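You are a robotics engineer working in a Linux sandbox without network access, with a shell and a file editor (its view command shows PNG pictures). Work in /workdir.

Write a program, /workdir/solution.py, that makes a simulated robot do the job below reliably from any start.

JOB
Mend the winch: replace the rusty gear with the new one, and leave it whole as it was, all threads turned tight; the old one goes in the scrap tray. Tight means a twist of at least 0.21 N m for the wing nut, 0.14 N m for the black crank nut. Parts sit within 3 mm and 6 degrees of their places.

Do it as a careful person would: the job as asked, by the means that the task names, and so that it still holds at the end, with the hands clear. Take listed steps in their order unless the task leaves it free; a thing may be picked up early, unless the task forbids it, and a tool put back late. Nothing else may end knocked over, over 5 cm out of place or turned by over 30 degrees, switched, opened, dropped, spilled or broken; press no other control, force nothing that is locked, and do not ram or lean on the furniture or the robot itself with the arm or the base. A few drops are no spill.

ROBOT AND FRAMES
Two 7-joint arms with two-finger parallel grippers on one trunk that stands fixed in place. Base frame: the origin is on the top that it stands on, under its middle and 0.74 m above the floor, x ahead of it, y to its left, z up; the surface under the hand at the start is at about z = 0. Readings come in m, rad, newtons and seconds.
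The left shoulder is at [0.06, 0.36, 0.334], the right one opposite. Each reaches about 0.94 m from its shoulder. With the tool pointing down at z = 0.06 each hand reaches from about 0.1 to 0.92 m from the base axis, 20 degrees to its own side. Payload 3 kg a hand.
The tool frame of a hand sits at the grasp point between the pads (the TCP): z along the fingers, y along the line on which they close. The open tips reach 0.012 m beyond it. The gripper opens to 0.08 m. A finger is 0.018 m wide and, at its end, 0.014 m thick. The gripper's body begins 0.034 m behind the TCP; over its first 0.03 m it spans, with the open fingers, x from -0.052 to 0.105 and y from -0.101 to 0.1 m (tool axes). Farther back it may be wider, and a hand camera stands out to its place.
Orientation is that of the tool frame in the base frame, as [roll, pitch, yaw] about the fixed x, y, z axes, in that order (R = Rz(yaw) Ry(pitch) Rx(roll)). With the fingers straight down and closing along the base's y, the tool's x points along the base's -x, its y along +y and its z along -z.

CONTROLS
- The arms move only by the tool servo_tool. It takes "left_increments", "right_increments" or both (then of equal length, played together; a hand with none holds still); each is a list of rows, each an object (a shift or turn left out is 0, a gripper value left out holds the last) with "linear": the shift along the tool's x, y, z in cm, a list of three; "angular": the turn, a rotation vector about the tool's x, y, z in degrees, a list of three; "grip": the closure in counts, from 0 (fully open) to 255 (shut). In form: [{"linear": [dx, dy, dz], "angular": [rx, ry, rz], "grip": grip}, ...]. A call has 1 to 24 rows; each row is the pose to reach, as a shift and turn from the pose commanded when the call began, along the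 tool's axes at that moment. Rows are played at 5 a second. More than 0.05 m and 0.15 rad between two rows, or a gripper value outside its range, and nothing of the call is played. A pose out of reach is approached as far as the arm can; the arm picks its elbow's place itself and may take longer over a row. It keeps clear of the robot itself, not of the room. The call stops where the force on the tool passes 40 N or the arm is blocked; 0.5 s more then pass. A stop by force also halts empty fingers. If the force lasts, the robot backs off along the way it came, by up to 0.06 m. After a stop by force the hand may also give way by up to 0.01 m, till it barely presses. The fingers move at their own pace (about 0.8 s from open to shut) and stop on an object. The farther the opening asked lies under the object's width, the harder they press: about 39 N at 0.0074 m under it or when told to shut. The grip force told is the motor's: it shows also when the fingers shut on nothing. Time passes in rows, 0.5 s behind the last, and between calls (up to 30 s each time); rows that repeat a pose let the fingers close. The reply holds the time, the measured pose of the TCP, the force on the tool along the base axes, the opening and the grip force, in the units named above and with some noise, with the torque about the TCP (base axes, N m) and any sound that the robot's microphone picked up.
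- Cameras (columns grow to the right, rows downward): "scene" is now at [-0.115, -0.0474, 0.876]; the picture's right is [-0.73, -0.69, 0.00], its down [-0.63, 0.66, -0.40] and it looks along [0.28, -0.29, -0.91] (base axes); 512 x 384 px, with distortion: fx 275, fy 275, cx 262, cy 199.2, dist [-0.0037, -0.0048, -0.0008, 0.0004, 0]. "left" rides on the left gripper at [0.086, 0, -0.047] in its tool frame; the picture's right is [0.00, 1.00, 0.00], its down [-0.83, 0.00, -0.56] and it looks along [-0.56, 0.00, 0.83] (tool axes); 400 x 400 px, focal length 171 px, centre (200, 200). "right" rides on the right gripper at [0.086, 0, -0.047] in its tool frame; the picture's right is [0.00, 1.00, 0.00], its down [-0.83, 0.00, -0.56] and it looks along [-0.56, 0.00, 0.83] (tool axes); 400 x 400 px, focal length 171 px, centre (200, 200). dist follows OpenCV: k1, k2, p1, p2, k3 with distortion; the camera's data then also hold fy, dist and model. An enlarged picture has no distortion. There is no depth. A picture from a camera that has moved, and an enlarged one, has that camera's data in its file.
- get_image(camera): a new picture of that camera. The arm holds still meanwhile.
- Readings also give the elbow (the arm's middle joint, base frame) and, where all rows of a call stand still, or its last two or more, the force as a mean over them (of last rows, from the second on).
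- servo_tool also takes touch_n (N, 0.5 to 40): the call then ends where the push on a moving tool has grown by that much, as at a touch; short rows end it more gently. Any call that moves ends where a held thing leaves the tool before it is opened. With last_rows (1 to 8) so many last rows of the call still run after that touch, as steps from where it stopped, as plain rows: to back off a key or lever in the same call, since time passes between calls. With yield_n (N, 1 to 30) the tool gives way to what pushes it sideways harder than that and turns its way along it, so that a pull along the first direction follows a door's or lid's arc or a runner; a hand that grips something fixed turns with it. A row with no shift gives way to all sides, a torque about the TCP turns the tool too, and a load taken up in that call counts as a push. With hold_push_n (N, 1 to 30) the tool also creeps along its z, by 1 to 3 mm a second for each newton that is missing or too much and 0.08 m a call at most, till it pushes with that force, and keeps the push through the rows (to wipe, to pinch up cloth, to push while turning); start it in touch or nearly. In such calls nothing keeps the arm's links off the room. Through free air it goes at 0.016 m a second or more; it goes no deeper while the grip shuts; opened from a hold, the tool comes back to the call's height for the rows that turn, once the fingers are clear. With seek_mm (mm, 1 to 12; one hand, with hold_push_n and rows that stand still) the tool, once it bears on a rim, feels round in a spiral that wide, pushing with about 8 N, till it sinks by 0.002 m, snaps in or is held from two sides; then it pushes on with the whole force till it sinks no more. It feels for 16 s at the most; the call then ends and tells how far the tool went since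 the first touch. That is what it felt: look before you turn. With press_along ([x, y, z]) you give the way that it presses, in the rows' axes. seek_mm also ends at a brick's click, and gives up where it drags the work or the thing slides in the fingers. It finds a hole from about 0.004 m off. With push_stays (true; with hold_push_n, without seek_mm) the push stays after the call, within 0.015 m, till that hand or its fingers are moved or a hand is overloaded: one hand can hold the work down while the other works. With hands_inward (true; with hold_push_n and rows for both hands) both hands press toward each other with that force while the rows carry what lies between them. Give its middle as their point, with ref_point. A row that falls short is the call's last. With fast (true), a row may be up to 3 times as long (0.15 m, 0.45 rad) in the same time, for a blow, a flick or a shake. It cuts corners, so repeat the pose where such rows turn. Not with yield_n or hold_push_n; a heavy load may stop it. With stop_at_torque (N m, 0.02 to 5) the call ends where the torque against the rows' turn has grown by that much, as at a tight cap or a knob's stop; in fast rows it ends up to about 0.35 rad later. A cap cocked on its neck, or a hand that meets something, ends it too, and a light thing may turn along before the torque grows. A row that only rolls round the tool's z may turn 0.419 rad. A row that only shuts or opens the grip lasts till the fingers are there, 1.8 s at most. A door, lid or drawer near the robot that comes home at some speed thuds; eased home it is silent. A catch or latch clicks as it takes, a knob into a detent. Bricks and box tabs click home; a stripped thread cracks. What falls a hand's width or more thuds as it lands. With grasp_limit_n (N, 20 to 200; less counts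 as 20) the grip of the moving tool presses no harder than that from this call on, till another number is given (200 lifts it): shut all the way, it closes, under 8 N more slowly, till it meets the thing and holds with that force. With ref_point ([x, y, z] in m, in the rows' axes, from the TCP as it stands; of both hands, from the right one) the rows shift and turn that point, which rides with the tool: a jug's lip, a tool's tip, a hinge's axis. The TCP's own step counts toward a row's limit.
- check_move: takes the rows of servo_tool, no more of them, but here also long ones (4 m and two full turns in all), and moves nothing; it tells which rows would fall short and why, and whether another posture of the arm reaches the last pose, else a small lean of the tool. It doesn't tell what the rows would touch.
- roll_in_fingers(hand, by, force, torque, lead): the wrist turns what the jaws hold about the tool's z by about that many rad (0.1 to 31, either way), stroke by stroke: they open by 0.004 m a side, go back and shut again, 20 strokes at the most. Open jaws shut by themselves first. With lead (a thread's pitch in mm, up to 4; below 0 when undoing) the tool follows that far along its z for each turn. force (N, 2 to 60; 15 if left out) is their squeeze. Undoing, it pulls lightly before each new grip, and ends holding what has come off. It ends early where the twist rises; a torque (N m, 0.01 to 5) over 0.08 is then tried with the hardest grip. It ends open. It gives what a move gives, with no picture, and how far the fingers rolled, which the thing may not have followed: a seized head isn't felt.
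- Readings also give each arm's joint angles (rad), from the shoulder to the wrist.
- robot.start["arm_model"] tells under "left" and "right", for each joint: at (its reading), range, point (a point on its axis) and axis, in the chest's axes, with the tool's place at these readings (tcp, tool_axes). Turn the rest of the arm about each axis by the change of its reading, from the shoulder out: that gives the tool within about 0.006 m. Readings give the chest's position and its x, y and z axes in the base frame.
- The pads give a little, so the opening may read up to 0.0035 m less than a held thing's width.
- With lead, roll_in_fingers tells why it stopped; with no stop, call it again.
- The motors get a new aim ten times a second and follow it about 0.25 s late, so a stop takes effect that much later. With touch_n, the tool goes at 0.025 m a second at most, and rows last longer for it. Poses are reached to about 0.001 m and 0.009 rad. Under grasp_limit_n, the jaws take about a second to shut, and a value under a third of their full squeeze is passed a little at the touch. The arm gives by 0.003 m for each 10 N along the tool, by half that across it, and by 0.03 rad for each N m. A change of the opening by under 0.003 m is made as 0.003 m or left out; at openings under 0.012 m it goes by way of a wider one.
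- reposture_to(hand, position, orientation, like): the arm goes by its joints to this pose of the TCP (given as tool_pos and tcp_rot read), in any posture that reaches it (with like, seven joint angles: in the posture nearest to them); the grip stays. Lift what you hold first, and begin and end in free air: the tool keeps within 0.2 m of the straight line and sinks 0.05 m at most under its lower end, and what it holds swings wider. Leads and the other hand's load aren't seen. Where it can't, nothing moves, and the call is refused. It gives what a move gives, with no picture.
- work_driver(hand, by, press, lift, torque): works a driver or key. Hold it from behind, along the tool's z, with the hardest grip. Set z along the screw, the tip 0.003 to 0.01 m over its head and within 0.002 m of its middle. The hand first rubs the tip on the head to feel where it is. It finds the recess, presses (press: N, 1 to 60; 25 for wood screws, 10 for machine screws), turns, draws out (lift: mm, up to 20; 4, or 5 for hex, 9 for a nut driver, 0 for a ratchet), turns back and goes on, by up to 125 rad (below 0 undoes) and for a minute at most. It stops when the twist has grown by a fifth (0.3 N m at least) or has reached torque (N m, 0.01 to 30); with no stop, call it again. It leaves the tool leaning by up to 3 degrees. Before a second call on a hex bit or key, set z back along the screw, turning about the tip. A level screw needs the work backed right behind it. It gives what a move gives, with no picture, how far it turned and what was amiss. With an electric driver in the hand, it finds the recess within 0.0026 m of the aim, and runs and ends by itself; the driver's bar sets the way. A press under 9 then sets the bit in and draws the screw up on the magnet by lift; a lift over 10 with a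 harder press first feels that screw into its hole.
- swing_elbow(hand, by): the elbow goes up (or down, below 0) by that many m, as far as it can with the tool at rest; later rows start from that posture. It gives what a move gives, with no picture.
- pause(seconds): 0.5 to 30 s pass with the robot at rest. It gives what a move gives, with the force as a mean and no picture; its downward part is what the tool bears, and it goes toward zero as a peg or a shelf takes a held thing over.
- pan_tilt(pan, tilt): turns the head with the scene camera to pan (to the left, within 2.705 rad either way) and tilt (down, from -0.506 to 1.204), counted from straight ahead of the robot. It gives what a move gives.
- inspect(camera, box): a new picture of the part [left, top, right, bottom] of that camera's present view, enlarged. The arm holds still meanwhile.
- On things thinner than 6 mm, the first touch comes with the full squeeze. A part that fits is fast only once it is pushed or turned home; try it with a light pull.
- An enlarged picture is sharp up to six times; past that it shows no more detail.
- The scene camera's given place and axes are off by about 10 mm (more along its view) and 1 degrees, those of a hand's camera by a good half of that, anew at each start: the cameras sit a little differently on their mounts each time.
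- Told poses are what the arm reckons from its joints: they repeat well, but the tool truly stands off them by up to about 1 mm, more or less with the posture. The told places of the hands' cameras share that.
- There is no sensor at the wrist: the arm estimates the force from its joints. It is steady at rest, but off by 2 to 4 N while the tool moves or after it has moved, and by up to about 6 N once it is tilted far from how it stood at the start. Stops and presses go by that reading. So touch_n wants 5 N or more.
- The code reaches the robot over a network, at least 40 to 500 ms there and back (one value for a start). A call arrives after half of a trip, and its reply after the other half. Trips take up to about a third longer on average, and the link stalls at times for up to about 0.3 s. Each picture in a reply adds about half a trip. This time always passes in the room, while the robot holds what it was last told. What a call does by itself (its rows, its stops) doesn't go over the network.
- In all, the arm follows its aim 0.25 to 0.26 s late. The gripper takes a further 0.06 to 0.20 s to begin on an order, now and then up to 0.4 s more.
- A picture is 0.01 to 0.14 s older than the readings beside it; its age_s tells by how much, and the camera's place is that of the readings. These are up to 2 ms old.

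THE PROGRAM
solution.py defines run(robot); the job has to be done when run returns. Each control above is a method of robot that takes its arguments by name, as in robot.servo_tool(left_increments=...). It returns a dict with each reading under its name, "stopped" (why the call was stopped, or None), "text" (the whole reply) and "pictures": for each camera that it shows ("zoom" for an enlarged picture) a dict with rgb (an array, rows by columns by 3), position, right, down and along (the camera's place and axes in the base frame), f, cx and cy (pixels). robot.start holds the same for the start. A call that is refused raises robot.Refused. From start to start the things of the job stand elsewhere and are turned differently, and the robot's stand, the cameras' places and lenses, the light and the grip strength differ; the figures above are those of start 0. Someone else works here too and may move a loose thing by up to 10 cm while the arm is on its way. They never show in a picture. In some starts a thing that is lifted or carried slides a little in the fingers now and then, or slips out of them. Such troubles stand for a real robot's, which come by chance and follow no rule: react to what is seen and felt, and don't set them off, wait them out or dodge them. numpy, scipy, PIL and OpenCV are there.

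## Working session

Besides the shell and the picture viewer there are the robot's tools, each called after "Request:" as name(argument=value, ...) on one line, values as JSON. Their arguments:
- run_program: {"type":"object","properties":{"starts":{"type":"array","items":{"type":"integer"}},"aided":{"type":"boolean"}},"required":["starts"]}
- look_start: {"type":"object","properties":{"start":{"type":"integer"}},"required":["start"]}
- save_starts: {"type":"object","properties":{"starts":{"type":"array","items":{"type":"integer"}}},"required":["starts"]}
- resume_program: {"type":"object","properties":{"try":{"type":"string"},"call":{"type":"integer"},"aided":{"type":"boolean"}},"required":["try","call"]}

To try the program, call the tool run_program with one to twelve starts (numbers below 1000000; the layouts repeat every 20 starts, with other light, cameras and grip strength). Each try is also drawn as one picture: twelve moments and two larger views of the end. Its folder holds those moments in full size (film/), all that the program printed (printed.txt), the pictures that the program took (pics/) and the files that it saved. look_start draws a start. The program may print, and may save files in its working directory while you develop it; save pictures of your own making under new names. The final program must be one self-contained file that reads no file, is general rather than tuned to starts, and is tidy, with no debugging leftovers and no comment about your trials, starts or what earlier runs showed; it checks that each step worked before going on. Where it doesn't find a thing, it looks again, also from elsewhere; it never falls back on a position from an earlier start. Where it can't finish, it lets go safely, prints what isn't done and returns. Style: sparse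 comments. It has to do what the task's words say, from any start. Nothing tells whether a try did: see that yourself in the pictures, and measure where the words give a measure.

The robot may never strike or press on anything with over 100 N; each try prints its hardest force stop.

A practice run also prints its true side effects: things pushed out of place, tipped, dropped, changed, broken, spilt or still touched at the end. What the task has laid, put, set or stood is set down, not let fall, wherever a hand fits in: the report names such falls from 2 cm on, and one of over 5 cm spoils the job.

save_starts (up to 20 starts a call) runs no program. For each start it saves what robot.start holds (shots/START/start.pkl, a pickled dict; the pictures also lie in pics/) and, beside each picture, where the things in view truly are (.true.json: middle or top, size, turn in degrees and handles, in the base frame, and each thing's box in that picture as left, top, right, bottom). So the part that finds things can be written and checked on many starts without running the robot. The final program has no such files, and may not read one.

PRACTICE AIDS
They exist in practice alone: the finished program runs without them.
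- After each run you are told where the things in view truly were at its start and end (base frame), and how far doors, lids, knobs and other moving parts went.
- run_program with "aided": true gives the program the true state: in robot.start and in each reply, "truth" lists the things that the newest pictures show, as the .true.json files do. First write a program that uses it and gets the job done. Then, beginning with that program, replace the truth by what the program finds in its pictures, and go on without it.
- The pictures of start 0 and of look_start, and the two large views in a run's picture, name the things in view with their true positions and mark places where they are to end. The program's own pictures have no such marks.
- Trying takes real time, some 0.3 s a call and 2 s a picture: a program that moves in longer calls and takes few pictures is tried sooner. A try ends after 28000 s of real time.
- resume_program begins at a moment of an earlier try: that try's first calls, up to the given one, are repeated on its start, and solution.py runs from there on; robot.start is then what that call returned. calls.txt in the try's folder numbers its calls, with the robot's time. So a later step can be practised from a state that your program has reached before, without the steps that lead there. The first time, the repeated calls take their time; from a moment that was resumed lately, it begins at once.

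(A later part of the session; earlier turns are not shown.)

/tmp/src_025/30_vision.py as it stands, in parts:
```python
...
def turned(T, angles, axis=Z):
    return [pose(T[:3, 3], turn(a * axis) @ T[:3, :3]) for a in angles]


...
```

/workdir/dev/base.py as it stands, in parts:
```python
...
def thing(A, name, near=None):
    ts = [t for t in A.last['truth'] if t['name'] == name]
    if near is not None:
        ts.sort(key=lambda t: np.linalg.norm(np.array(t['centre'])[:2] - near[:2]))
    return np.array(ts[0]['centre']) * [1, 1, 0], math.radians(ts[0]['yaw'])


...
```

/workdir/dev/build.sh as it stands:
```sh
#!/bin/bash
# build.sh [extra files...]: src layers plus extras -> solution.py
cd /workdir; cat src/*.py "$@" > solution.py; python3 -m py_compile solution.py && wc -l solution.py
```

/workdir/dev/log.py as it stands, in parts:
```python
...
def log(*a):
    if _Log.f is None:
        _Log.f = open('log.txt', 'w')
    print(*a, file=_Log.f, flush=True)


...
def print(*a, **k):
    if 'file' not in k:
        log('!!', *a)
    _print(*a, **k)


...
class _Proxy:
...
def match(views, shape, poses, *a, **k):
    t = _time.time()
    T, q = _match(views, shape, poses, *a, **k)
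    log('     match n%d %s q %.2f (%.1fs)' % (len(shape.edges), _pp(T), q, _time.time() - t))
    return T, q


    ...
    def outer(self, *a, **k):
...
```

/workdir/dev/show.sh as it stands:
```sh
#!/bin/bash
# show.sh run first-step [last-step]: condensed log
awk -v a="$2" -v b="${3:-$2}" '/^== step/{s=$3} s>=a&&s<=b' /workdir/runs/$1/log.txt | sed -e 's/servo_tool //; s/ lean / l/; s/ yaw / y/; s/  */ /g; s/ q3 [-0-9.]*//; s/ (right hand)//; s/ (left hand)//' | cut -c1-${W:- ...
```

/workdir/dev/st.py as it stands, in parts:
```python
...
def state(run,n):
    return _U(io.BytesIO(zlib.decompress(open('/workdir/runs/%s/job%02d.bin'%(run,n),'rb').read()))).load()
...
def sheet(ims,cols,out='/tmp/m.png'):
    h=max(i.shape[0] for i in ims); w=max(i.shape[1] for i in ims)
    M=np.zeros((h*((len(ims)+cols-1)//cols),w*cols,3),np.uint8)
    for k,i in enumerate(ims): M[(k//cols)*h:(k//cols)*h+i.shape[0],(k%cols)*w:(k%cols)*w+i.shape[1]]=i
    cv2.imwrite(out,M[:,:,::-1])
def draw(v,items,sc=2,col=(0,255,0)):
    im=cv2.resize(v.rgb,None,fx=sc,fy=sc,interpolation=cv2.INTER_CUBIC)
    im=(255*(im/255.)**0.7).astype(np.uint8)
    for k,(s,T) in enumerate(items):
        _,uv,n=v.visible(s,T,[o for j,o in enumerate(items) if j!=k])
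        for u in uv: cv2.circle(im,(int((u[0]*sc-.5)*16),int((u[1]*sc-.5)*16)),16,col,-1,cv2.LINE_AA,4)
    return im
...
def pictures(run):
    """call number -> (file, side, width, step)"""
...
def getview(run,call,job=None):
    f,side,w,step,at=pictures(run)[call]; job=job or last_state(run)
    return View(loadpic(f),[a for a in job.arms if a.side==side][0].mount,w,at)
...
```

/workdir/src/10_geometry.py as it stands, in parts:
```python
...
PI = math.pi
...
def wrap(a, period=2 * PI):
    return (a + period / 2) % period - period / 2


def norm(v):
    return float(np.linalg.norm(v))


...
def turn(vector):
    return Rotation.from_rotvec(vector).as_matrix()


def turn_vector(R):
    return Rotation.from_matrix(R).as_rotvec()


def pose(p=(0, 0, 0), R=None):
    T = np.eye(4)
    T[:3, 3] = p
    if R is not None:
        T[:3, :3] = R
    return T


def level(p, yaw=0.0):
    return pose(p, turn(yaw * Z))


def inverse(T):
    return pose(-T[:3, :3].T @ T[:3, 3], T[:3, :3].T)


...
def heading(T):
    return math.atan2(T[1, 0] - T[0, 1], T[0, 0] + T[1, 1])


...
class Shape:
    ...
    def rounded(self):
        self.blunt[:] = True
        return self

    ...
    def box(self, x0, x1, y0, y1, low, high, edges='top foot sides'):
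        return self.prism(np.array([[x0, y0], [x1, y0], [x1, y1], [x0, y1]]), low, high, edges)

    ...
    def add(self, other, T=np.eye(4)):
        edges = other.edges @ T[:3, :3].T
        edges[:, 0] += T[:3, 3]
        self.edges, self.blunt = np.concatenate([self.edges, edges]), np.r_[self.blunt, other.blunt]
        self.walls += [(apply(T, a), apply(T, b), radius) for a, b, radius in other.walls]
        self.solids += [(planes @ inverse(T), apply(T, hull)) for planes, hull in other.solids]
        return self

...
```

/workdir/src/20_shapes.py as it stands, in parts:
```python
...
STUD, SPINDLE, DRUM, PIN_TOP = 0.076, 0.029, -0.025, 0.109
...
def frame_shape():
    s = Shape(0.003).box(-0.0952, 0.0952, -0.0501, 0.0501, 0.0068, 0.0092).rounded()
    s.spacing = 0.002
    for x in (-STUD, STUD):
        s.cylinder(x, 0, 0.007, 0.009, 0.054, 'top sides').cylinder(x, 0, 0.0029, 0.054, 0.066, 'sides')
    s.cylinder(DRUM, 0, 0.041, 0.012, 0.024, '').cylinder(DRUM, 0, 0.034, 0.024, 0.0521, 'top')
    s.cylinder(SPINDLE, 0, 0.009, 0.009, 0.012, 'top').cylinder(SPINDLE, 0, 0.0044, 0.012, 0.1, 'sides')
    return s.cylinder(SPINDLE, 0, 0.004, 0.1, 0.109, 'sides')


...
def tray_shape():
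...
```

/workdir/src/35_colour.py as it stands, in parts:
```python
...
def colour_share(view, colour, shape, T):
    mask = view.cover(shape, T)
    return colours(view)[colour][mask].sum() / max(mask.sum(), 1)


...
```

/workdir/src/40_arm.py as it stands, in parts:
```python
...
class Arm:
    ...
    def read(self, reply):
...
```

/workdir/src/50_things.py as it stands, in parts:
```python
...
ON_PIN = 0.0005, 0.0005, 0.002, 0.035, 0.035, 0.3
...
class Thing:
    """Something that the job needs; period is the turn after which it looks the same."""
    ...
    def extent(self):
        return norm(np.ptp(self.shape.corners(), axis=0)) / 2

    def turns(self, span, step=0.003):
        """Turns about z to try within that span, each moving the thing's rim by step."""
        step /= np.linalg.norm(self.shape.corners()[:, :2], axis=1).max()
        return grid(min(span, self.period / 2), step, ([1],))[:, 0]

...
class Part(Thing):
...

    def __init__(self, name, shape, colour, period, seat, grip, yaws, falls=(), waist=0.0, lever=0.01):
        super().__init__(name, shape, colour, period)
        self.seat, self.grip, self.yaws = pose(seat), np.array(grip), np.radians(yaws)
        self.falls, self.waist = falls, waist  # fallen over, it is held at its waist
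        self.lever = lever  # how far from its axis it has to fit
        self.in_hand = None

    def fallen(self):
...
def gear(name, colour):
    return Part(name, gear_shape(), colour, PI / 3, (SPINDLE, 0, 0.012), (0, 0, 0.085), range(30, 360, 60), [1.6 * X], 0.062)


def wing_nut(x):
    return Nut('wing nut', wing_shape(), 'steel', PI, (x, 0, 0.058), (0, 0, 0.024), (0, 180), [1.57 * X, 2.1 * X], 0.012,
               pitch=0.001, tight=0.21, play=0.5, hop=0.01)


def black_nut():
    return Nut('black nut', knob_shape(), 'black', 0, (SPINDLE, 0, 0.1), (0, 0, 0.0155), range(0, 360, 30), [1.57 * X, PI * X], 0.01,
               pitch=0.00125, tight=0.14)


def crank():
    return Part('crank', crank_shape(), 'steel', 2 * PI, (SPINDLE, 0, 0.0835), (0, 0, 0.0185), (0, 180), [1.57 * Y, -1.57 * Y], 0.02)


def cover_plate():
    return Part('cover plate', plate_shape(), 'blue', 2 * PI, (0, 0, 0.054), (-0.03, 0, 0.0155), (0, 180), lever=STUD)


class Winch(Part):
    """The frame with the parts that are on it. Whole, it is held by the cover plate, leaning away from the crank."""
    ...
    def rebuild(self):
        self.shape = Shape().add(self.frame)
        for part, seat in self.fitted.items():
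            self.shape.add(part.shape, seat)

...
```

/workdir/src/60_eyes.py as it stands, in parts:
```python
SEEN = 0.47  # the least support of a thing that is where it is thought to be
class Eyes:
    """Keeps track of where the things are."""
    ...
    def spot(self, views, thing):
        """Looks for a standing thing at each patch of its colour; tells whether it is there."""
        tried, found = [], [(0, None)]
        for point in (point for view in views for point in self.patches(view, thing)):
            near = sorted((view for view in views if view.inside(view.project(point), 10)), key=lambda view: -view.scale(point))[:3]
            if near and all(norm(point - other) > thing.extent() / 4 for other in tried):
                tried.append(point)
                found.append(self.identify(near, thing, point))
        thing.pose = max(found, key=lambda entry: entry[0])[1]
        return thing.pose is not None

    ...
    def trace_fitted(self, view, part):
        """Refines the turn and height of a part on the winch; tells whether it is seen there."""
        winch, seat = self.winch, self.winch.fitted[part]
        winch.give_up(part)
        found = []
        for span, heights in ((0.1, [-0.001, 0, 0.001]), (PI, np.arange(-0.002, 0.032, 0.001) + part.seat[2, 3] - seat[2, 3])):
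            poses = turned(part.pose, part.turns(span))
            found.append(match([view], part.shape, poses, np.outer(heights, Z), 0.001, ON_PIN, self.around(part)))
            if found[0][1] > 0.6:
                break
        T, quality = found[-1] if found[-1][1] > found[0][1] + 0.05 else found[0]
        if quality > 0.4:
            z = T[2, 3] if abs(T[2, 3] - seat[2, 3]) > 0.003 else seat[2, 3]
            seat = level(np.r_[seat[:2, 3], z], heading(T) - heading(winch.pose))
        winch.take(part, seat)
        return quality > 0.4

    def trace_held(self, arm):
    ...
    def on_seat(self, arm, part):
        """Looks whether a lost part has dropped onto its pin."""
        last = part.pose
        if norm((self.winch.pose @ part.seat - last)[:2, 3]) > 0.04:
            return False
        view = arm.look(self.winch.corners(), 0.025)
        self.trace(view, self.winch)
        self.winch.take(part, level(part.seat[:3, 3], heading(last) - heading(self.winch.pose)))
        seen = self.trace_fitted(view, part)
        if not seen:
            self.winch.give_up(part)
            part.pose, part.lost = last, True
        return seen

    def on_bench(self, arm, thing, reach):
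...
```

```bash
cd /workdir; cat > /tmp/a.py <<'E'
exec(open('/workdir/dev/st.py').read())
ims=[]
for run in ['025_start16','025_start12','025_start10','025_start21','025_start23','025_start5']:
    lines=open('/workdir/runs/%s/log.txt'%run).read().split('\n')
    step=0;k=0
    for l in lines:
        if l.startswith('== step'): step=int(l.split()[2])
        if l.startswith('   >'): ctx=l.split()[1]
        m=re.match(r'  #(\d+) inspect',l)
        if m: call=int(m[1])
        m=re.match(r'     match n2902 \[(.*?)\] yaw (\S+) lean (\S+) q (\S+)',l)
        if m and step==5:
            old=state(run,step); c=crank()
            w=Winch([gear('a','rust'),cover_plate(),wing_nut(-STUD),wing_nut(STUD)]); w.pose=level(np.array(m[1].split(),float)/1000*[1,1,0],math.radians(float(m[2])))
            v=getview(run,call,old); r=[]
            for sag in (0,-.03,-.06):
                poses=[T@pose(R=turn(sag*X)) for T in turned(w.pose@c.seat,c.turns(.1))]
                T,q=match([v],c.shape,poses,np.outer([-.001,0,.001],Z),.001,ON_PIN,[(w.shape,w.pose)])
                r.append('%.2f %s z%.1f y%.1f'%(q,np.degrees(turn_vector((inverse(w.pose)@T)[:3,:3])).round(1),T[2,3]*1000,0))
            print(run,r)
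            if len(ims)<4 and run[-2:] in('t5','23'): ims.append(draw(v,[(c.shape,T),(w.shape,w.pose)][:1],sc=1.5))
sheet(ims,2)
E
python3 /tmp/a.py
```

```text
025_start16 ['0.60 [-0.4  0.1  2.6] z83.2 y0.0', '0.85 [-2.9 -0.3  1.2] z83.4 y0.0', '0.88 [-3.4 -0.5  0.8] z83.5 y0.0']
025_start12 ['0.69 [-0.7 -0.2 -0.6] z83.1 y0.0', '0.86 [-2.5 -0.   0.5] z83.3 y0.0', '0.88 [-3.2  0.   0.7] z83.4 y0.0']
025_start10 ['0.64 [-1.4 -0.4 -0.6] z84.0 y0.0', '0.88 [-3.  -0.1  0.6] z84.1 y0.0', '0.88 [-3.5  0.1  0.8] z84.2 y0.0']
025_start21 ['0.54 [-0.4  0.2  2.1] z83.8 y0.0', '0.75 [-2.6 -0.1  1.2] z83.9 y0.0', '0.80 [-3.8 -0.3  0.8] z84.0 y0.0']
025_start23 ['0.53 [-0.8 -0.4 -1.1] z84.2 y0.0', '0.83 [-3.   0.   0.6] z84.2 y0.0', '0.86 [-3.6  0.1  0.8] z84.2 y0.0']
025_start5 ['0.48 [-0.4 -0.1 -0.8] z83.4 y0.0', '0.76 [-2.8  0.2  0.4] z83.5 y0.0', '0.84 [-3.7  0.4  0.9] z83.6 y0.0']
```

View /tmp/m.png

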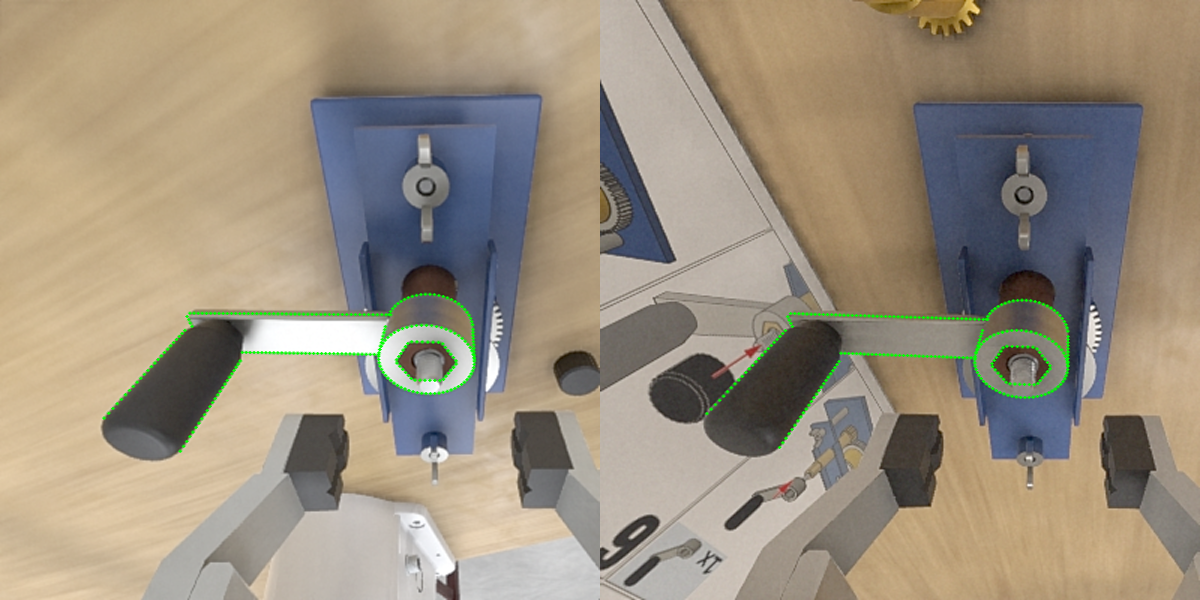

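```bash
cd /workdir; python3 - <<'E'
s=open('/workdir/src/50_things.py').read()
s=s.replace("falls=(), waist=0.0, lever=0.01):","falls=(), waist=0.0, lever=0.01, sag=0.0):")
s=s.replace("        self.lever = lever  # how far from its axis it has to fit\n","        self.lever = lever  # how far from its axis it has to fit\n        self.sag = pose(R=turn(-sag * X))  # how it hangs on its seat\n")
s=s.replace("[1.57 * Y, -1.57 * Y], 0.02)","[1.57 * Y, -1.57 * Y], 0.02,\n                sag=0.052)")
s=s.replace("            self.shape.add(part.shape, seat)","            self.shape.add(part.shape, seat @ part.sag)")
open('/workdir/src/50_things.py','w').write(s)
s=open('/workdir/src/60_eyes.py').read()
s=s.replace("            poses = turned(part.pose, part.turns(span))\n","            poses = turned(part.pose @ part.sag, part.turns(span))\n")
s=s.replace('''        if quality > 0.4:
            z = T[2, 3]''','''        seen = quality > SEEN and quality * colour_share(view, part.colour, part.shape, T) > 0.16
        if seen:
            z = T[2, 3]''').replace("        return quality > 0.4\n","        return seen\n")
open('/workdir/src/60_eyes.py','w').write(s)
E
cat > /tmp/a.py <<'E'
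exec(open('/workdir/dev/st.py').read())
import time
for run in ['025_start16','025_start12','025_start10','025_start21','025_start23','025_start5','021_start0','021_start13','021_start18','021_start3','021_start6','021_start7']:
    old=state(run,2); P=pictures(run)
    views=[getview(run,c,old) for c in P if P[c][3]==1]
    e=Eyes.__new__(Eyes); e.arms=old.arms
    e.old,e.new,e.plate,e.crank,e.knob=gear('rusty gear','rust'),gear('new gear','gold'),cover_plate(),crank(),black_nut()
    e.wings=[wing_nut(-STUD),wing_nut(STUD)]; e.stack=[e.plate,*e.wings,e.crank,e.knob]; e.tray=Thing('t',tray_shape(),'red',PI); e.winch=Winch([e.old]+e.stack)
    ident=e.identify; qs=[]
    def spy(*a,**k):
        r=ident(*a,**k); qs.append(round(float(r[0]),2)); return r
    e.identify=spy; out=[]
    for n in('winch','new','tray'):
        t=getattr(e,n); qs.clear(); t0=time.time(); ok=e.spot(views,t)
        out.append('%s %s d%.0f y%.0f %.0fs'%(n,sorted(qs)[::-1][:3],norm((t.pose-getattr(old,n).pose)[:3,3])*1000,math.degrees(wrap(heading(t.pose)-heading(getattr(old,n).pose),t.period)),time.time()-t0) if ok else n+' NONE')
    print(run,' | '.join(out))
E
python3 /tmp/a.py
```

```text
Still running in the background as job /tmp/bash_jobs.1000/c118eb879e7e (pid 6197).
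```

```bash
cat /tmp/bash_jobs.1000/c118eb879e7e/stdout /tmp/bash_jobs.1000/c118eb879e7e/stderr; top -bn1 | head -12
```

```text
025_start16 winch [0.63, 0.59, 0.49] d7 y-0 51s | new [0.66, 0.0] d0 y21 1s | tray [0.57] d0 y0 1s
025_start12 winch [0.56, 0.55, 0.42] d7 y1 52s | new [0.58, 0.58, 0.0] d0 y-0 1s | tray [0.5] d1 y-0 1s
025_start10 winch [0.63, 0.63, 0.63] d7 y0 38s | new [0.68, 0.68, 0.0] d0 y0 2s | tray [0.53] d5 y-0 1s
025_start21 winch [0.58, 0.58, 0.51] d7 y0 67s | new [0.65, 0.63, 0.43] d0 y20 2s | tray [0.57, 0.56] d2 y-0 2s
025_start23 winch [0.58, 0.58, 0.58] d7 y0 42s | new [0.65, 0.65, 0.58] d2 y-0 2s | tray [0.53, 0.53] d1 y-1 2s
025_start5 winch [0.56, 0.56, 0.43] d7 y0 35s | new [0.68, 0.68, 0.0] d1 y-0 2s | tray [0.57, 0.0] d4 y-1 2s
021_start0 winch [0.54, 0.54, 0.54] d5 y0 54s | new [0.62] d1 y-28 0s | tray [0.57, 0.53] d3 y-2 2s
021_start13 winch [0.64, 0.59, 0.42] d5 y0 45s | new [0.69, 0.68, 0.0] d1 y8 1s | tray [0.49, 0.0] d4 y3 2s
021_start18 winch [0.61, 0.61, 0.61] d6 y0 57s | new [0.75, 0.0, 0.0] d1 y0 1s | tray [0.58, 0.58, 0.58] d4 y0 2s
021_start3 winch [0.61, 0.61, 0.61] d4 y-0 41s | new [0.61, 0.0, 0.0] d6 y-3 1s | tray [0.5] d5 y0 1s
021_start6 winch [0.55, 0.55, 0.42] d6 y-0 47s | new [0.58, 0.0] d4 y11 1s | tray [0.47] d2 y3 1s
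021_start7 winch [0.6, 0.6, 0.55] d5 y0 49s | new [0.68, 0.68, 0.0] d1 y-3 1s | tray [0.47] d4 y0 1s
top - 18:39:25 up  6:18,  0 users,  load average: 0.23, 0.73, 0.53
Tasks: 80 total, 1 running, 79 sleep, 0 d-sleep, 0 stopped, 0 zombie
%Cpu(s):  0.0 us,  0.0 sy,  0.0 ni,100.0 id,  0.0 wa,  0.0 hi,  0.0 si,  0.0 st 
MiB Mem :   3984.7 total,   3581.3 free,    341.0 used,    285.5 buff/cache     
MiB Swap:      0.0 total,      0.0 free,      0.0 used.   3643.7 avail Mem 

  PID USER      PR  NI    VIRT    RES    SHR S  %CPU  %MEM     TIME+ COMMAND
  449 643       20   0    7672   1164   1024 S   5.0   0.0   0:01.00 memfd:sea+
    1 root      10 -10   65976  13644  10052 S   0.0   0.3   0:48.20 process_a+
    2 root      20   0       0      0      0 S   0.0   0.0   0:00.00 kthreadd
    3 root      20   0       0      0      0 S   0.0   0.0   0:00.00 pool_work+
    4 root       0 -20       0      0      0 I   0.0   0.0   0:00.00 kworker/R+
```

```bash
cd /workdir; python3 - <<'E'
s=open('/workdir/src/20_shapes.py').read()
s=s.replace("    s.spacing = 0.002\n","    s.box(-0.0952, 0.0952, -0.0501, 0.0501, 0, 0.0068, '').spacing = 0.002\n") if False else s
s=s.replace("0.0068, 0.0092).rounded()\n","0.0068, 0.0092).rounded().box(-0.094, 0.094, -0.049, 0.049, 0, 0.007, '')\n")
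open('/workdir/src/20_shapes.py','w').write(s)
s=open('/workdir/src/60_eyes.py').read()
s=s.replace("            if near and all(norm(point - other) > thing.extent() / 4 for other in tried):","            if near and found[-1][0] < 0.58 and all(norm(point - other) > thing.extent() / 3 for other in tried):")
open('/workdir/src/60_eyes.py','w').write(s)
E
sed -i "s/for run in \[.*\]:/for run in ['025_start16','025_start21','021_start0','021_start6']:/" /tmp/a.py; python3 /tmp/a.py; dev/build.sh dev/log.py
```

```text
025_start16 winch [0.62, 0.54, 0.0] d1 y-0 21s | new [0.66] d0 y21 1s | tray [0.57] d0 y0 1s
025_start21 winch [0.66, 0.53, 0.0] d0 y0 19s | new [0.64] d0 y-0 1s | tray [0.57] d2 y-0 1s
021_start0 winch [0.69, 0.0] d2 y0 14s | new [0.62] d1 y-28 1s | tray [0.57] d3 y-2 1s
021_start6 winch [0.62, 0.0] d2 y-0 12s | new [0.58] d4 y11 1s | tray [0.47] d1 y2 1s
1856 solution.py
```

Request:
run_program(starts=[112,116,110,105,102,107], aided=true)

```text
start 112: the program ran to its end; ended at 370 s after 159 calls; force stops 0; side effects: none; picture: runs/026_start112/film.png
truly, at the start (base frame, m): winch frame middle [0.239, 0.015, 0.055], turned -75.0 degrees; new gear middle [0.397, -0.225, 0.044], turned 94.0 degrees; winch cover plate middle [0.239, 0.015, 0.06], turned -75.0 degrees; winch crank middle [0.281, -0.004, 0.106], turned -75.0 degrees; wing nut middle [0.22, 0.088, 0.067], turned -75.0 degrees; wing nut middle [0.259, -0.059, 0.067], turned -75.0 degrees; black crank nut middle [0.247, -0.013, 0.108], turned -75.0 degrees; winch scrap top [0.342, -0.468, 0.004], turned -58.0 degrees; leaflet middle [0.59, -0.086, 0.133], turned -98.0 degrees; oil can middle [0.63, 0.28, 0.093], turned -75.0 degrees; scrap tray middle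 [0.342, -0.468, 0.018], turned -58.0 degrees; wire brush middle [0.62, -0.62, 0.02], turned -98.0 degrees
truly, at the end (base frame, m): winch frame middle [0.238, 0.014, 0.055], turned -76.0 degrees; new gear middle [0.397, -0.225, 0.044], turned 94.0 degrees; winch cover plate middle [0.238, 0.014, 0.06], turned -76.0 degrees; winch crank middle [0.445, 0.1, 0.024], turned -90.0 degrees; wing nut middle [0.22, 0.088, 0.067], turned -76.0 degrees; wing nut middle [0.257, -0.06, 0.073], turned 12.0 degrees; black crank nut middle [0.37, -0.1, 0.008], turned -120.0 degrees; rusty gear middle [0.245, -0.014, 0.056], turned -75.0 degrees; winch scrap top [0.342, -0.468, 0.004], turned -58.0 degrees; oil can middle [0.63, 0.28, 0.093], turned -75.0 degrees; leaflet middle [0.59, -0.086, 0.133], turned -98.0 degrees
Stopped: there is no way to put the wing nut aside. Not done: take the wing nut off, take the wing nut off, take the cover plate off, scrap the rusty gear, fit the new gear, fit the cover plate, fit the wing nut, fit the wing nut, fit the crank, fit the black nut, put the winch back, clear the hands.
steps 6

start 116: the program ran to its end; ended at 887 s after 408 calls; force stops 0; side effects: none; picture: runs/026_start116/film.png
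truly, at the start (base frame, m): winch frame middle [0.305, 0.074, 0.055], turned -118.0 degrees; new gear middle [0.255, -0.175, 0.044], turned -40.0 degrees; winch cover plate middle [0.305, 0.074, 0.06], turned -118.0 degrees; winch crank middle [0.323, 0.032, 0.106], turned -118.0 degrees; wing nut middle [0.34, 0.141, 0.067], turned -118.0 degrees; wing nut middle [0.27, 0.007, 0.067], turned -118.0 degrees; black crank nut middle [0.292, 0.048, 0.108], turned -118.0 degrees; winch scrap top [0.112, -0.153, 0.004], turned -169.0 degrees; oil can middle [0.63, 0.38, 0.093], turned -75.0 degrees; leaflet middle [0.589, -0.09, 0.133], turned -81.0 degrees
truly, at the end (base frame, m): winch frame middle [0.305, 0.074, 0.055], turned -117.0 degrees; new gear middle [0.292, 0.049, 0.056], turned 2.0 degrees; winch cover plate middle [0.306, 0.075, 0.06], turned -117.0 degrees; winch crank middle [0.387, 0.24, 0.024], turned -90.0 degrees; wing nut middle [0.419, 0.149, 0.007], turned 20.0 degrees; black crank nut middle [0.37, -0.12, 0.008], turned -56.0 degrees; rusty gear middle [0.131, -0.135, 0.048], turned -168.0 degrees; winch scrap top [0.112, -0.153, 0.004], turned -169.0 degrees; leaflet middle [0.589, -0.09, 0.133], turned -81.0 degrees; oil can middle [0.63, 0.38, 0.093], turned -75.0 degrees; wire brush middle [0.62, -0.52, 0.02], turned -98.0 degrees
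Trying again: the wing nut slipped out of the fingers
Stopped: there is no way to put the wing nut aside. Not done: fit the wing nut, fit the wing nut, fit the crank, fit the black nut, put the winch back, clear the hands.
steps 12

start 110: the program ran to its end; ended at 615 s after 317 calls; force stops 0; side effects: winch old gear was dropped, not set down; picture: runs/026_start110/film.png
truly, at the start (base frame, m): winch frame middle [0.34, 0.05, 0.055], turned -21.0 degrees; new gear middle [0.476, -0.262, 0.044], turned -30.0 degrees; winch cover plate middle [0.34, 0.05, 0.06], turned -21.0 degrees; winch crank middle [0.38, 0.073, 0.106], turned -21.0 degrees; wing nut middle [0.269, 0.078, 0.067], turned -21.0 degrees; wing nut middle [0.411, 0.023, 0.067], turned -21.0 degrees; black crank nut middle [0.367, 0.04, 0.108], turned -21.0 degrees; rusty gear middle [0.367, 0.04, 0.056], turned -21.0 degrees; winch scrap top [0.151, -0.19, 0.004], turned 154.0 degrees; oil can middle [0.63, 0.38, 0.093], turned -75.0 degrees; leaflet middle [0.601, 0.009, 0.133], turned -83.0 degrees
truly, at the end (base frame, m): winch frame middle [0.339, 0.049, 0.055], turned -22.0 degrees; new gear middle [0.476, -0.262, 0.044], turned -30.0 degrees; winch cover plate middle [0.39, 0.221, 0.006], turned -90.0 degrees; winch crank middle [0.38, -0.137, 0.024], turned -120.0 degrees; wing nut middle [0.33, 0.221, 0.01], turned -60.0 degrees; black crank nut middle [0.41, -0.1, 0.008], turned -118.0 degrees; rusty gear middle [0.161, -0.191, 0.016], turned 125.0 degrees; winch scrap top [0.152, -0.188, 0.004], turned 155.0 degrees; scrap tray middle [0.152, -0.188, 0.018], turned 155.0 degrees; wire brush middle [0.62, -0.52, 0.02], turned -98.0 degrees
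Trying again: the scrap tray is not where it was
Trying again: the scrap tray is not where it was
Trying again: the left arm fell short
Trying again: the left arm fell short
Trying again: the left arm fell short
Trying again: the left arm fell short
Stopped: too many setbacks. Not done: scrap the rusty gear, fit the new gear, fit the cover plate, fit the wing nut, fit the wing nut, fit the crank, fit the black nut, put the winch back, clear the hands.
steps 9

start 105: the program ran to its end; ended at 1030 s after 533 calls; force stops 0; side effects: none; picture: runs/026_start105/film.png
truly, at the start (base frame, m): winch frame middle [0.337, 0.196, 0.055], turned -95.0 degrees; new gear middle [0.358, 0.058, 0.044], turned 88.0 degrees; winch cover plate middle [0.337, 0.196, 0.06], turned -95.0 degrees; winch crank middle [0.37, 0.164, 0.106], turned -95.0 degrees; wing nut middle [0.343, 0.272, 0.067], turned -95.0 degrees; black crank nut middle [0.334, 0.167, 0.108], turned -95.0 degrees; winch scrap top [0.291, -0.176, 0.004], turned -85.0 degrees; leaflet middle [0.557, 0.156, 0.133], turned -86.0 degrees; oil can middle [0.63, 0.58, 0.093], turned -75.0 degrees
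truly, at the end (base frame, m): winch frame middle [0.337, 0.196, 0.055], turned -95.0 degrees; new gear middle [0.334, 0.167, 0.056], turned 84.0 degrees; winch cover plate middle [0.337, 0.197, 0.06], turned -95.0 degrees; winch crank middle [0.369, 0.164, 0.106], turned -96.0 degrees; wing nut middle [0.343, 0.272, 0.068], turned 0.0 degrees; wing nut middle [0.331, 0.12, 0.068], turned -1.0 degrees; black crank nut middle [0.334, 0.167, 0.108], turned 81.0 degrees; rusty gear middle [0.306, -0.176, 0.048], turned -115.0 degrees; winch scrap top [0.291, -0.176, 0.004], turned -85.0 degrees; wire brush middle [0.62, -0.32, 0.02], turned -98.0 degrees; scrap tray middle [0.291, -0.176, 0.018], turned -85.0 degrees; oil can middle [0.63, 0.58, 0.093], turned -75.0 degrees
The winch is mended.
steps 17

start 102: the program ran to its end; ended at 1234 s after 615 calls; force stops 0; side effects: none; picture: runs/026_start102/film.png
truly, at the start (base frame, m): winch frame middle [0.313, -0.315, 0.055], turned -79.0 degrees; new gear middle [0.402, -0.164, 0.044], turned 114.0 degrees; winch cover plate middle [0.313, -0.315, 0.06], turned -79.0 degrees; winch crank middle [0.353, -0.337, 0.106], turned -79.0 degrees; wing nut middle [0.298, -0.24, 0.067], turned -79.0 degrees; wing nut middle [0.327, -0.39, 0.067], turned -79.0 degrees; black crank nut middle [0.318, -0.343, 0.108], turned -79.0 degrees; rusty gear middle [0.318, -0.343, 0.056], turned -79.0 degrees; winch scrap top [0.232, -0.55, 0.004], turned -71.0 degrees; leaflet middle [0.594, -0.271, 0.133], turned -92.0 degrees; scrap tray middle [0.232, -0.55, 0.018], turned -71.0 degrees; oil can middle [0.63, 0.18, 0.093], turned -75.0 degrees; wire brush middle [0.62, -0.72, 0.02], turned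 -98.0 degrees
truly, at the end (base frame, m): winch frame middle [0.315, -0.309, 0.055], turned -78.0 degrees; new gear middle [0.32, -0.338, 0.056], turned 101.0 degrees; winch cover plate middle [0.314, -0.31, 0.06], turned -78.0 degrees; winch crank middle [0.354, -0.331, 0.106], turned -79.0 degrees; wing nut middle [0.299, -0.235, 0.068], turned -50.0 degrees; wing nut middle [0.33, -0.384, 0.067], turned -60.0 degrees; black crank nut middle [0.321, -0.338, 0.108], turned 98.0 degrees; rusty gear middle [0.232, -0.549, 0.048], turned -101.0 degrees; scrap tray middle [0.232, -0.55, 0.018], turned -71.0 degrees
The winch is mended.
steps 17

start 107: the program ran to its end; ended at 504 s after 222 calls; force stops 0; side effects: none; picture: runs/026_start107/film.png
truly, at the start (base frame, m): winch frame middle [0.324, 0.105, 0.055], turned -76.0 degrees; new gear middle [0.181, -0.246, 0.044], turned -129.0 degrees; winch cover plate middle [0.324, 0.105, 0.06], turned -76.0 degrees; winch crank middle [0.365, 0.085, 0.106], turned -76.0 degrees; wing nut middle [0.306, 0.179, 0.067], turned -76.0 degrees; wing nut middle [0.342, 0.031, 0.067], turned -76.0 degrees; black crank nut middle [0.331, 0.077, 0.108], turned -76.0 degrees; rusty gear middle [0.331, 0.077, 0.056], turned -76.0 degrees; winch scrap top [0.317, -0.123, 0.004], turned 164.0 degrees; leaflet middle [0.556, -0.039, 0.133], turned -83.0 degrees; oil can middle [0.63, 0.38, 0.093], turned -75.0 degrees
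truly, at the end (base frame, m): winch frame middle [0.323, 0.105, 0.055], turned -76.0 degrees; new gear middle [0.181, -0.246, 0.044], turned -129.0 degrees; winch cover plate middle [0.323, 0.105, 0.06], turned -76.0 degrees; winch crank middle [0.207, 0.051, 0.024], turned -150.0 degrees; wing nut middle [0.306, 0.179, 0.073], turned 21.0 degrees; wing nut middle [0.331, 0.32, 0.01], turned -60.0 degrees; black crank nut middle [0.41, 0.281, 0.008], turned -178.0 degrees; rusty gear middle [0.33, 0.077, 0.056], turned -75.0 degrees; winch scrap top [0.317, -0.123, 0.004], turned 164.0 degrees; leaflet middle [0.556, -0.039, 0.133], turned -83.0 degrees; oil can middle [0.63, 0.38, 0.093], turned -75.0 degrees; scrap tray middle [0.317, -0.123, 0.018], turned 164.0 degrees
Stopped: there is no way to put the wing nut aside. Not done: take the wing nut off, take the cover plate off, scrap the rusty gear, fit the new gear, fit the cover plate, fit the wing nut, fit the wing nut, fit the crank, fit the black nut, put the winch back, clear the hands.
steps 7
```

```bash
cd /workdir; W=150 dev/show.sh 026_start112 6 | tail -32; echo; W=150 dev/show.sh 026_start116 12 | tail -50
```

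```text
 T wing nut [0.22, 0.088, 0.067] y-76.0 t0 z0.058 & [0.258, -0.06, 0.073] y-168.0 t0 z0.064
 #147 inspect camer=right box=[140, 61, 399, 320]
 match n2462 [238.7 14.0 0.0] y-75.7 l0.0 q 0.82 (0.7s)
 > trace_fitted wing nut
 match n298 [257.4 -59.7 63.8] y-168.5 l0.1 q 0.83 (0.1s)
 #148 right=1 t351 [256.8 -59.4 134.9] y11.6 l0.1 f[ 3. -1. 0.] tq 0.06 w 18.5 q7 0.99
 #149 right=10 touch=8 t354 [257.3 -60.2 88.6] y11.5 l0.1 f[0. 0. 0.] tq 0.18 w 18.5 q7 0.69
 #150 right=1 t355 [257.2 -59.8 88.7] y11.5 l0.1 f[-0. 1. 1.] tq 0.22 w 2.5 q7 0.69
 #151 right=10 t358 [257.7 -59.6 89.0] y-168.0 l0.1 f[ 4. -3. 3.] tq 0.08 w 2.5 q7 -2.45
 #152 right=2 t359 [257.1 -59.9 92.3] y-168.2 l0.1 f[ 1. -1. -0.] tq -0.06 w 2.5 q7 -2.42
 #153 right=2 t360 [257.0 -59.7 94.1] y-168.3 l0.1 f[ 1. -1. -1.] tq -0.07 w 2.5 q7 -2.40
 > lift right wing nut
 #154 right=3 touch=12 t362 [257.0 -59.7 106.6] y-168.3 l0.1 f[ 2. -2. -2.] tq -0.03 w 2.5 q7 -2.29
 > park wing nut 
 > choose wing nut 
 plan None
 > give_up
 > lift right wing nut
 #155 right=3 touch=12 t363 [256.9 -59.4 118.6] y-168.3 l0.1 f[ 1. -1. -2.] tq -0.04 w 2.5 q7 -2.22
 > park wing nut 
 > choose wing nut 
 plan None
 #156 right=24 touch=6 t365 [257.0 -59.8 88.6] y-168.2 l0.0 f[ 2. 1. -0.] tq 0.12 w 2.5 q7 -2.46 STOP row 8: touch; line
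 T winch frame [0.238, 0.014, 0.055] y-76.0 t0 z0.0
 T winch cover plate [0.238, 0.014, 0.06] y-76.0 t0 z0.054
 T wing nut [0.22, 0.088, 0.067] y-76.0 t0 z0.058 & [0.257, -0.06, 0.074] y12.0 t0 z0.064
 T rusty gear [0.245, -0.014, 0.056] y-75.0 t0 z0.012
 #157 right=1 t367 [257.4 -58.7 88.8] y-168.2 l0.1 f[ 2. -0. 1.] tq 0.11 w 16.5 q7 -2.46
 #158 right=9 t369 [257.2 -58.8 330.8] y-168.3 l0.1 f[ 1. -0. -1.] tq -0.12 w 16.5 q7 -1.98
 #159 left_=1 t370 [405.6 412.0 329.8] y-36.4 l0.0 f[ 1. -0. -2.] tq -0.01 w 79.9 q7 -0.61
!! Stopped: there is no way to put the wing nut aside. Not done: take the wing nut off, take the wing nut off, take the cover plate off, scrap the rus
!! steps 6

 match n298 [294.1 157.4 7.4] y-26.5 l88.5 q 0.36 (0.4s)
 match n298 [301.6 158.5 16.3] y-26.4 l88.6 q 0.32 (0.4s)
 match n298 [331.8 167.1 65.3] y8.8 l91.5 q 0.21 (0.6s)
 match n298 [285.6 154.1 11.4] y62.9 l122.8 q 0.52 (0.3s)
 match n298 [287.7 145.2 20.4] y62.8 l123.6 q 0.47 (0.4s)
 match n298 [317.6 156.8 69.4] y61.2 l122.7 q 0.15 (0.5s)
 #391 left_=19 t859 [395.2 163.7 301.0] y-29.5 l0.1 f[ 2. -1. 0.] tq -0.02 w 6.0 q7 0.01
 > on_seat left wing nut
 > on_bench left wing nut 0.3500
 #393 inspect camer=left box=[0, 0, 400, 400]
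 #395 inspect camer=left box=[168, 105, 234, 171]
 match n298 [401.9 155.5 -0.0] y20.0 l0.0 q 0.11 (0.3s)
 match n298 [396.8 148.3 7.4] y141.9 l89.8 q 0.16 (0.5s)
 match n298 [405.4 152.1 11.4] y-114.1 l118.9 q 0.17 (0.5s)
 #397 inspect camer=left box=[167, 121, 233, 187]
 match n298 [416.7 153.7 0.0] y38.8 l0.0 q 0.28 (0.4s)
 match n298 [415.8 157.4 7.4] y20.5 l87.0 q 0.53 (0.5s)
 match n298 [415.5 156.5 11.4] y22.7 l119.2 q 0.36 (0.5s)
 #399 inspect camer=left box=[138, 92, 204, 158]
 match n298 [334.3 121.6 9.0] y0.0 l0.0 q 0.00 (0.2s)
 match n298 [348.3 149.7 58.0] y17.9 l0.0 q 0.20 (0.4s)
 match n298 [334.5 130.6 16.4] y0.0 l90.0 q 0.00 (0.2s)
 match n298 [341.9 160.6 65.3] y-27.0 l84.8 q 0.24 (0.5s)
 match n298 [334.3 128.2 20.4] y0.0 l120.3 q 0.00 (0.2s)
 match n298 [340.8 153.4 69.4] y49.3 l120.0 q 0.16 (0.6s)
 #401 inspect camer=left box=[107, 93, 173, 159]
 match n298 [308.3 72.0 9.0] y0.0 l0.0 q 0.00 (0.3s)
 match n298 [327.2 94.2 58.0] y144.5 l0.0 q 0.20 (0.3s)
 match n298 [308.3 80.6 16.4] y0.0 l90.0 q 0.00 (0.3s)
 match n298 [299.3 105.4 65.4] y113.3 l88.5 q 0.16 (0.5s)
 match n298 [308.3 78.4 20.4] y0.0 l120.3 q 0.00 (0.2s)
 match n298 [302.3 103.7 69.4] y118.6 l120.4 q 0.17 (0.5s)
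 #403 inspect camer=left box=[81, 166, 147, 232]
 match n298 [411.0 -80.0 0.0] y179.6 l0.0 q 0.81 (0.4s)
 match n298 [411.9 -82.5 7.4] y21.3 l93.4 q 0.28 (0.4s)
 match n298 [409.6 -72.6 11.4] y12.6 l119.6 q 0.39 (0.4s)
 #405 inspect camer=left box=[273, 178, 339, 244]
 match n298 [682.8 301.0 -0.0] y14.3 l0.0 q 0.17 (0.3s)
 match n298 [683.3 299.5 7.3] y-167.4 l89.5 q 0.17 (0.5s)
 match n298 [665.2 298.4 11.4] y158.7 l121.5 q 0.19 (0.5s)
 > start_thread wing nut
 > park wing nut 
 > choose wing nut 
 plan None
 > give_up
 #406 right=1 t884 [304.2 -611.3 330.2] y-1.1 l0.1 f[ 0. -0. -1.] tq 0.05 w 80.0 q7 -0.65
 #407 left_=1 t885 [395.0 163.7 300.6] y-29.7 l0.1 f[ 1. -1. -0.] tq -0.01 w 20.0 q7 0.01
 #408 left_=2 t886 [394.8 163.9 329.9] y-29.7 l0.1 f[1. 0. 0.] tq -0.10 w 20.0 q7 0.01
!! Stopped: there is no way to put the wing nut aside. Not done: fit the wing nut, fit the wing nut, fit the crank, fit the black nut, put the winch b
!! steps 12
```

```bash
cd /workdir; W=150 dev/show.sh 026_start116 12 | grep -v "match n298" | head -62 | cut -c1-150
```

```text
== step 12 screw_on wing nut after call 329
 > start_thread wing nut
 > choose wing nut 
 plan ('left', '[0.0 0.0 24.0] y0.0 l0.0', '[340.5 142.3 58.0] yaw -117.3 lean 0.0')
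 > grasp left wing nut 
 #330 left_=2 t741 [318.8 100.3 134.4] y-117.4 l0.0 f[ 1. -0. -0.] tq -0.06 w 65.8 q7 -1.33
 #331 left_=8 t744 [490.4 200.5 134.7] y-59.6 l0.1 f[ 1. -0. 1.] tq 0.02 w 17.0 q7 -0.67
 #333 inspect camer=left box=[166, 143, 241, 218]
 #334 left_=1 t747 [491.1 200.2 134.6] y-59.7 l0.1 f[ 1. -0. -0.] tq 0.03 w 17.0 q7 -0.67
 #335 left_=3 t748 [491.3 200.3 48.9] y-59.7 l0.1 f[ 1. -1. 1.] tq -0.07 w 17.0 q7 -0.61
 #337 inspect camer=left box=[146, 181, 264, 299]
 #338 left_=1 t752 [490.9 200.0 48.9] y-59.2 l0.1 f[ 1. -1. 1.] tq -0.06 w 17.0 q7 -0.60
 #339 left_=6 touch=8 t754 [491.1 200.0 23.5] y-59.2 l0.1 f[2. 0. 1.] tq 0.07 w 17.0 q7 -0.59
 #340 left_=1 t755 [491.1 200.1 23.6] y-59.2 l0.1 f[2. 0. 1.] tq 0.08 w 2.4 q7 -0.59
 > lift left wing nut
 #341 left_=3 touch=12 t757 [491.0 200.0 36.2] y-59.2 l0.1 f[ 1. -0. -1.] tq -0.10 w 2.4 q7 -0.59
 > align wing nut 0.0100
 #342 left_=10 t759 [394.4 163.8 71.8] y-15.5 l0.2 f[ 3. 1. -0.] tq -0.10 w 0.0 q7 0.22 STOP row 7: the held thing left the tool; the commanded pose i
 SLID? wing nut [-27.5 -7.5 50.7] tilt 90 vs 0.3
 T wing nut [0.419, 0.149, 0.007] y20.0 t90 z-0.005 & [0.41, -0.08, 0.01] y0.0 t0 z0.0
!! Trying again: the wing nut slipped out of the fingers
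 > recover
 #343 left_=1 t761 [394.6 163.8 71.9] y-15.5 l0.2 f[ 3. 1. -0.] tq -0.09 w 6.0 q7 0.22
 #344 left_=3 t762 [394.6 163.5 135.0] y-15.5 l0.2 f[ 0. -0. -0.] tq -0.07 w 6.0 q7 0.26
 > find wing nut
 #345 left_=9 t765 [394.9 163.0 199.9] y-75.3 l0.1 f[ 1. -0. 0.] tq 0.01 w 6.0 q7 -0.75
 > on_seat left wing nut
 > on_bench left wing nut 0.1200
 #347 inspect camer=left box=[104, 30, 303, 229]
 #349 inspect camer=left box=[168, 123, 234, 189]
 #351 inspect camer=left box=[182, 139, 248, 205]
 #353 inspect camer=left box=[120, 148, 186, 214]
 #355 inspect camer=left box=[130, 173, 196, 239]
 #357 inspect camer=left box=[88, 121, 154, 187]
 #359 inspect camer=left box=[87, 147, 153, 213]
 #360 left_=13 t796 [394.4 163.6 200.1] y16.6 l0.1 f[ 1. 0. -0.] tq -0.01 w 6.0 q7 0.79
 > on_seat left wing nut
 > on_bench left wing nut 0.1200
 #362 inspect camer=left box=[104, 29, 304, 229]
 #364 inspect camer=left box=[169, 123, 235, 189]
 #366 inspect camer=left box=[154, 137, 220, 203]
 #368 inspect camer=left box=[164, 87, 230, 153]
 #370 inspect camer=left box=[225, 125, 291, 191]
 #372 inspect camer=left box=[115, 80, 181, 146]
 #374 inspect camer=left box=[178, 27, 253, 102]
 #375 left_=24 t827 [394.5 163.4 199.8] y-159.9 l0.1 f[1. 0. 1.] tq 0.01 w 6.0 q7 -2.16
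 #376 left_=1 t828 [394.4 163.2 199.7] y-167.0 l0.1 f[1. 0. 1.] tq -0.01 w 6.0 q7 -2.28
 > on_seat left wing nut
 > on_bench left wing nut 0.1500
 #378 inspect camer=left box=[80, 0, 322, 242]
 #380 inspect camer=left box=[168, 123, 234, 189]
 #382 inspect camer=left box=[183, 110, 249, 176]
 #384 inspect camer=left box=[113, 125, 179, 191]
 #386 inspect camer=left box=[213, 150, 279, 216]
 #388 inspect camer=left box=[176, 181, 242, 247]
 #390 inspect camer=left box=[161, 185, 227, 251]
 #391 left_=19 t859 [395.2 163.7 301.0] y-29.5 l0.1 f[ 2. -1. 0.] tq -0.02 w 6.0 q7 0.01
 > on_seat left wing nut
 > on_bench left wing nut 0.3500
 #393 inspect camer=left box=[0, 0, 400, 400]
 #395 inspect camer=left box=[168, 105, 234, 171]
 #397 inspect camer=left box=[167, 121, 233, 187]
```

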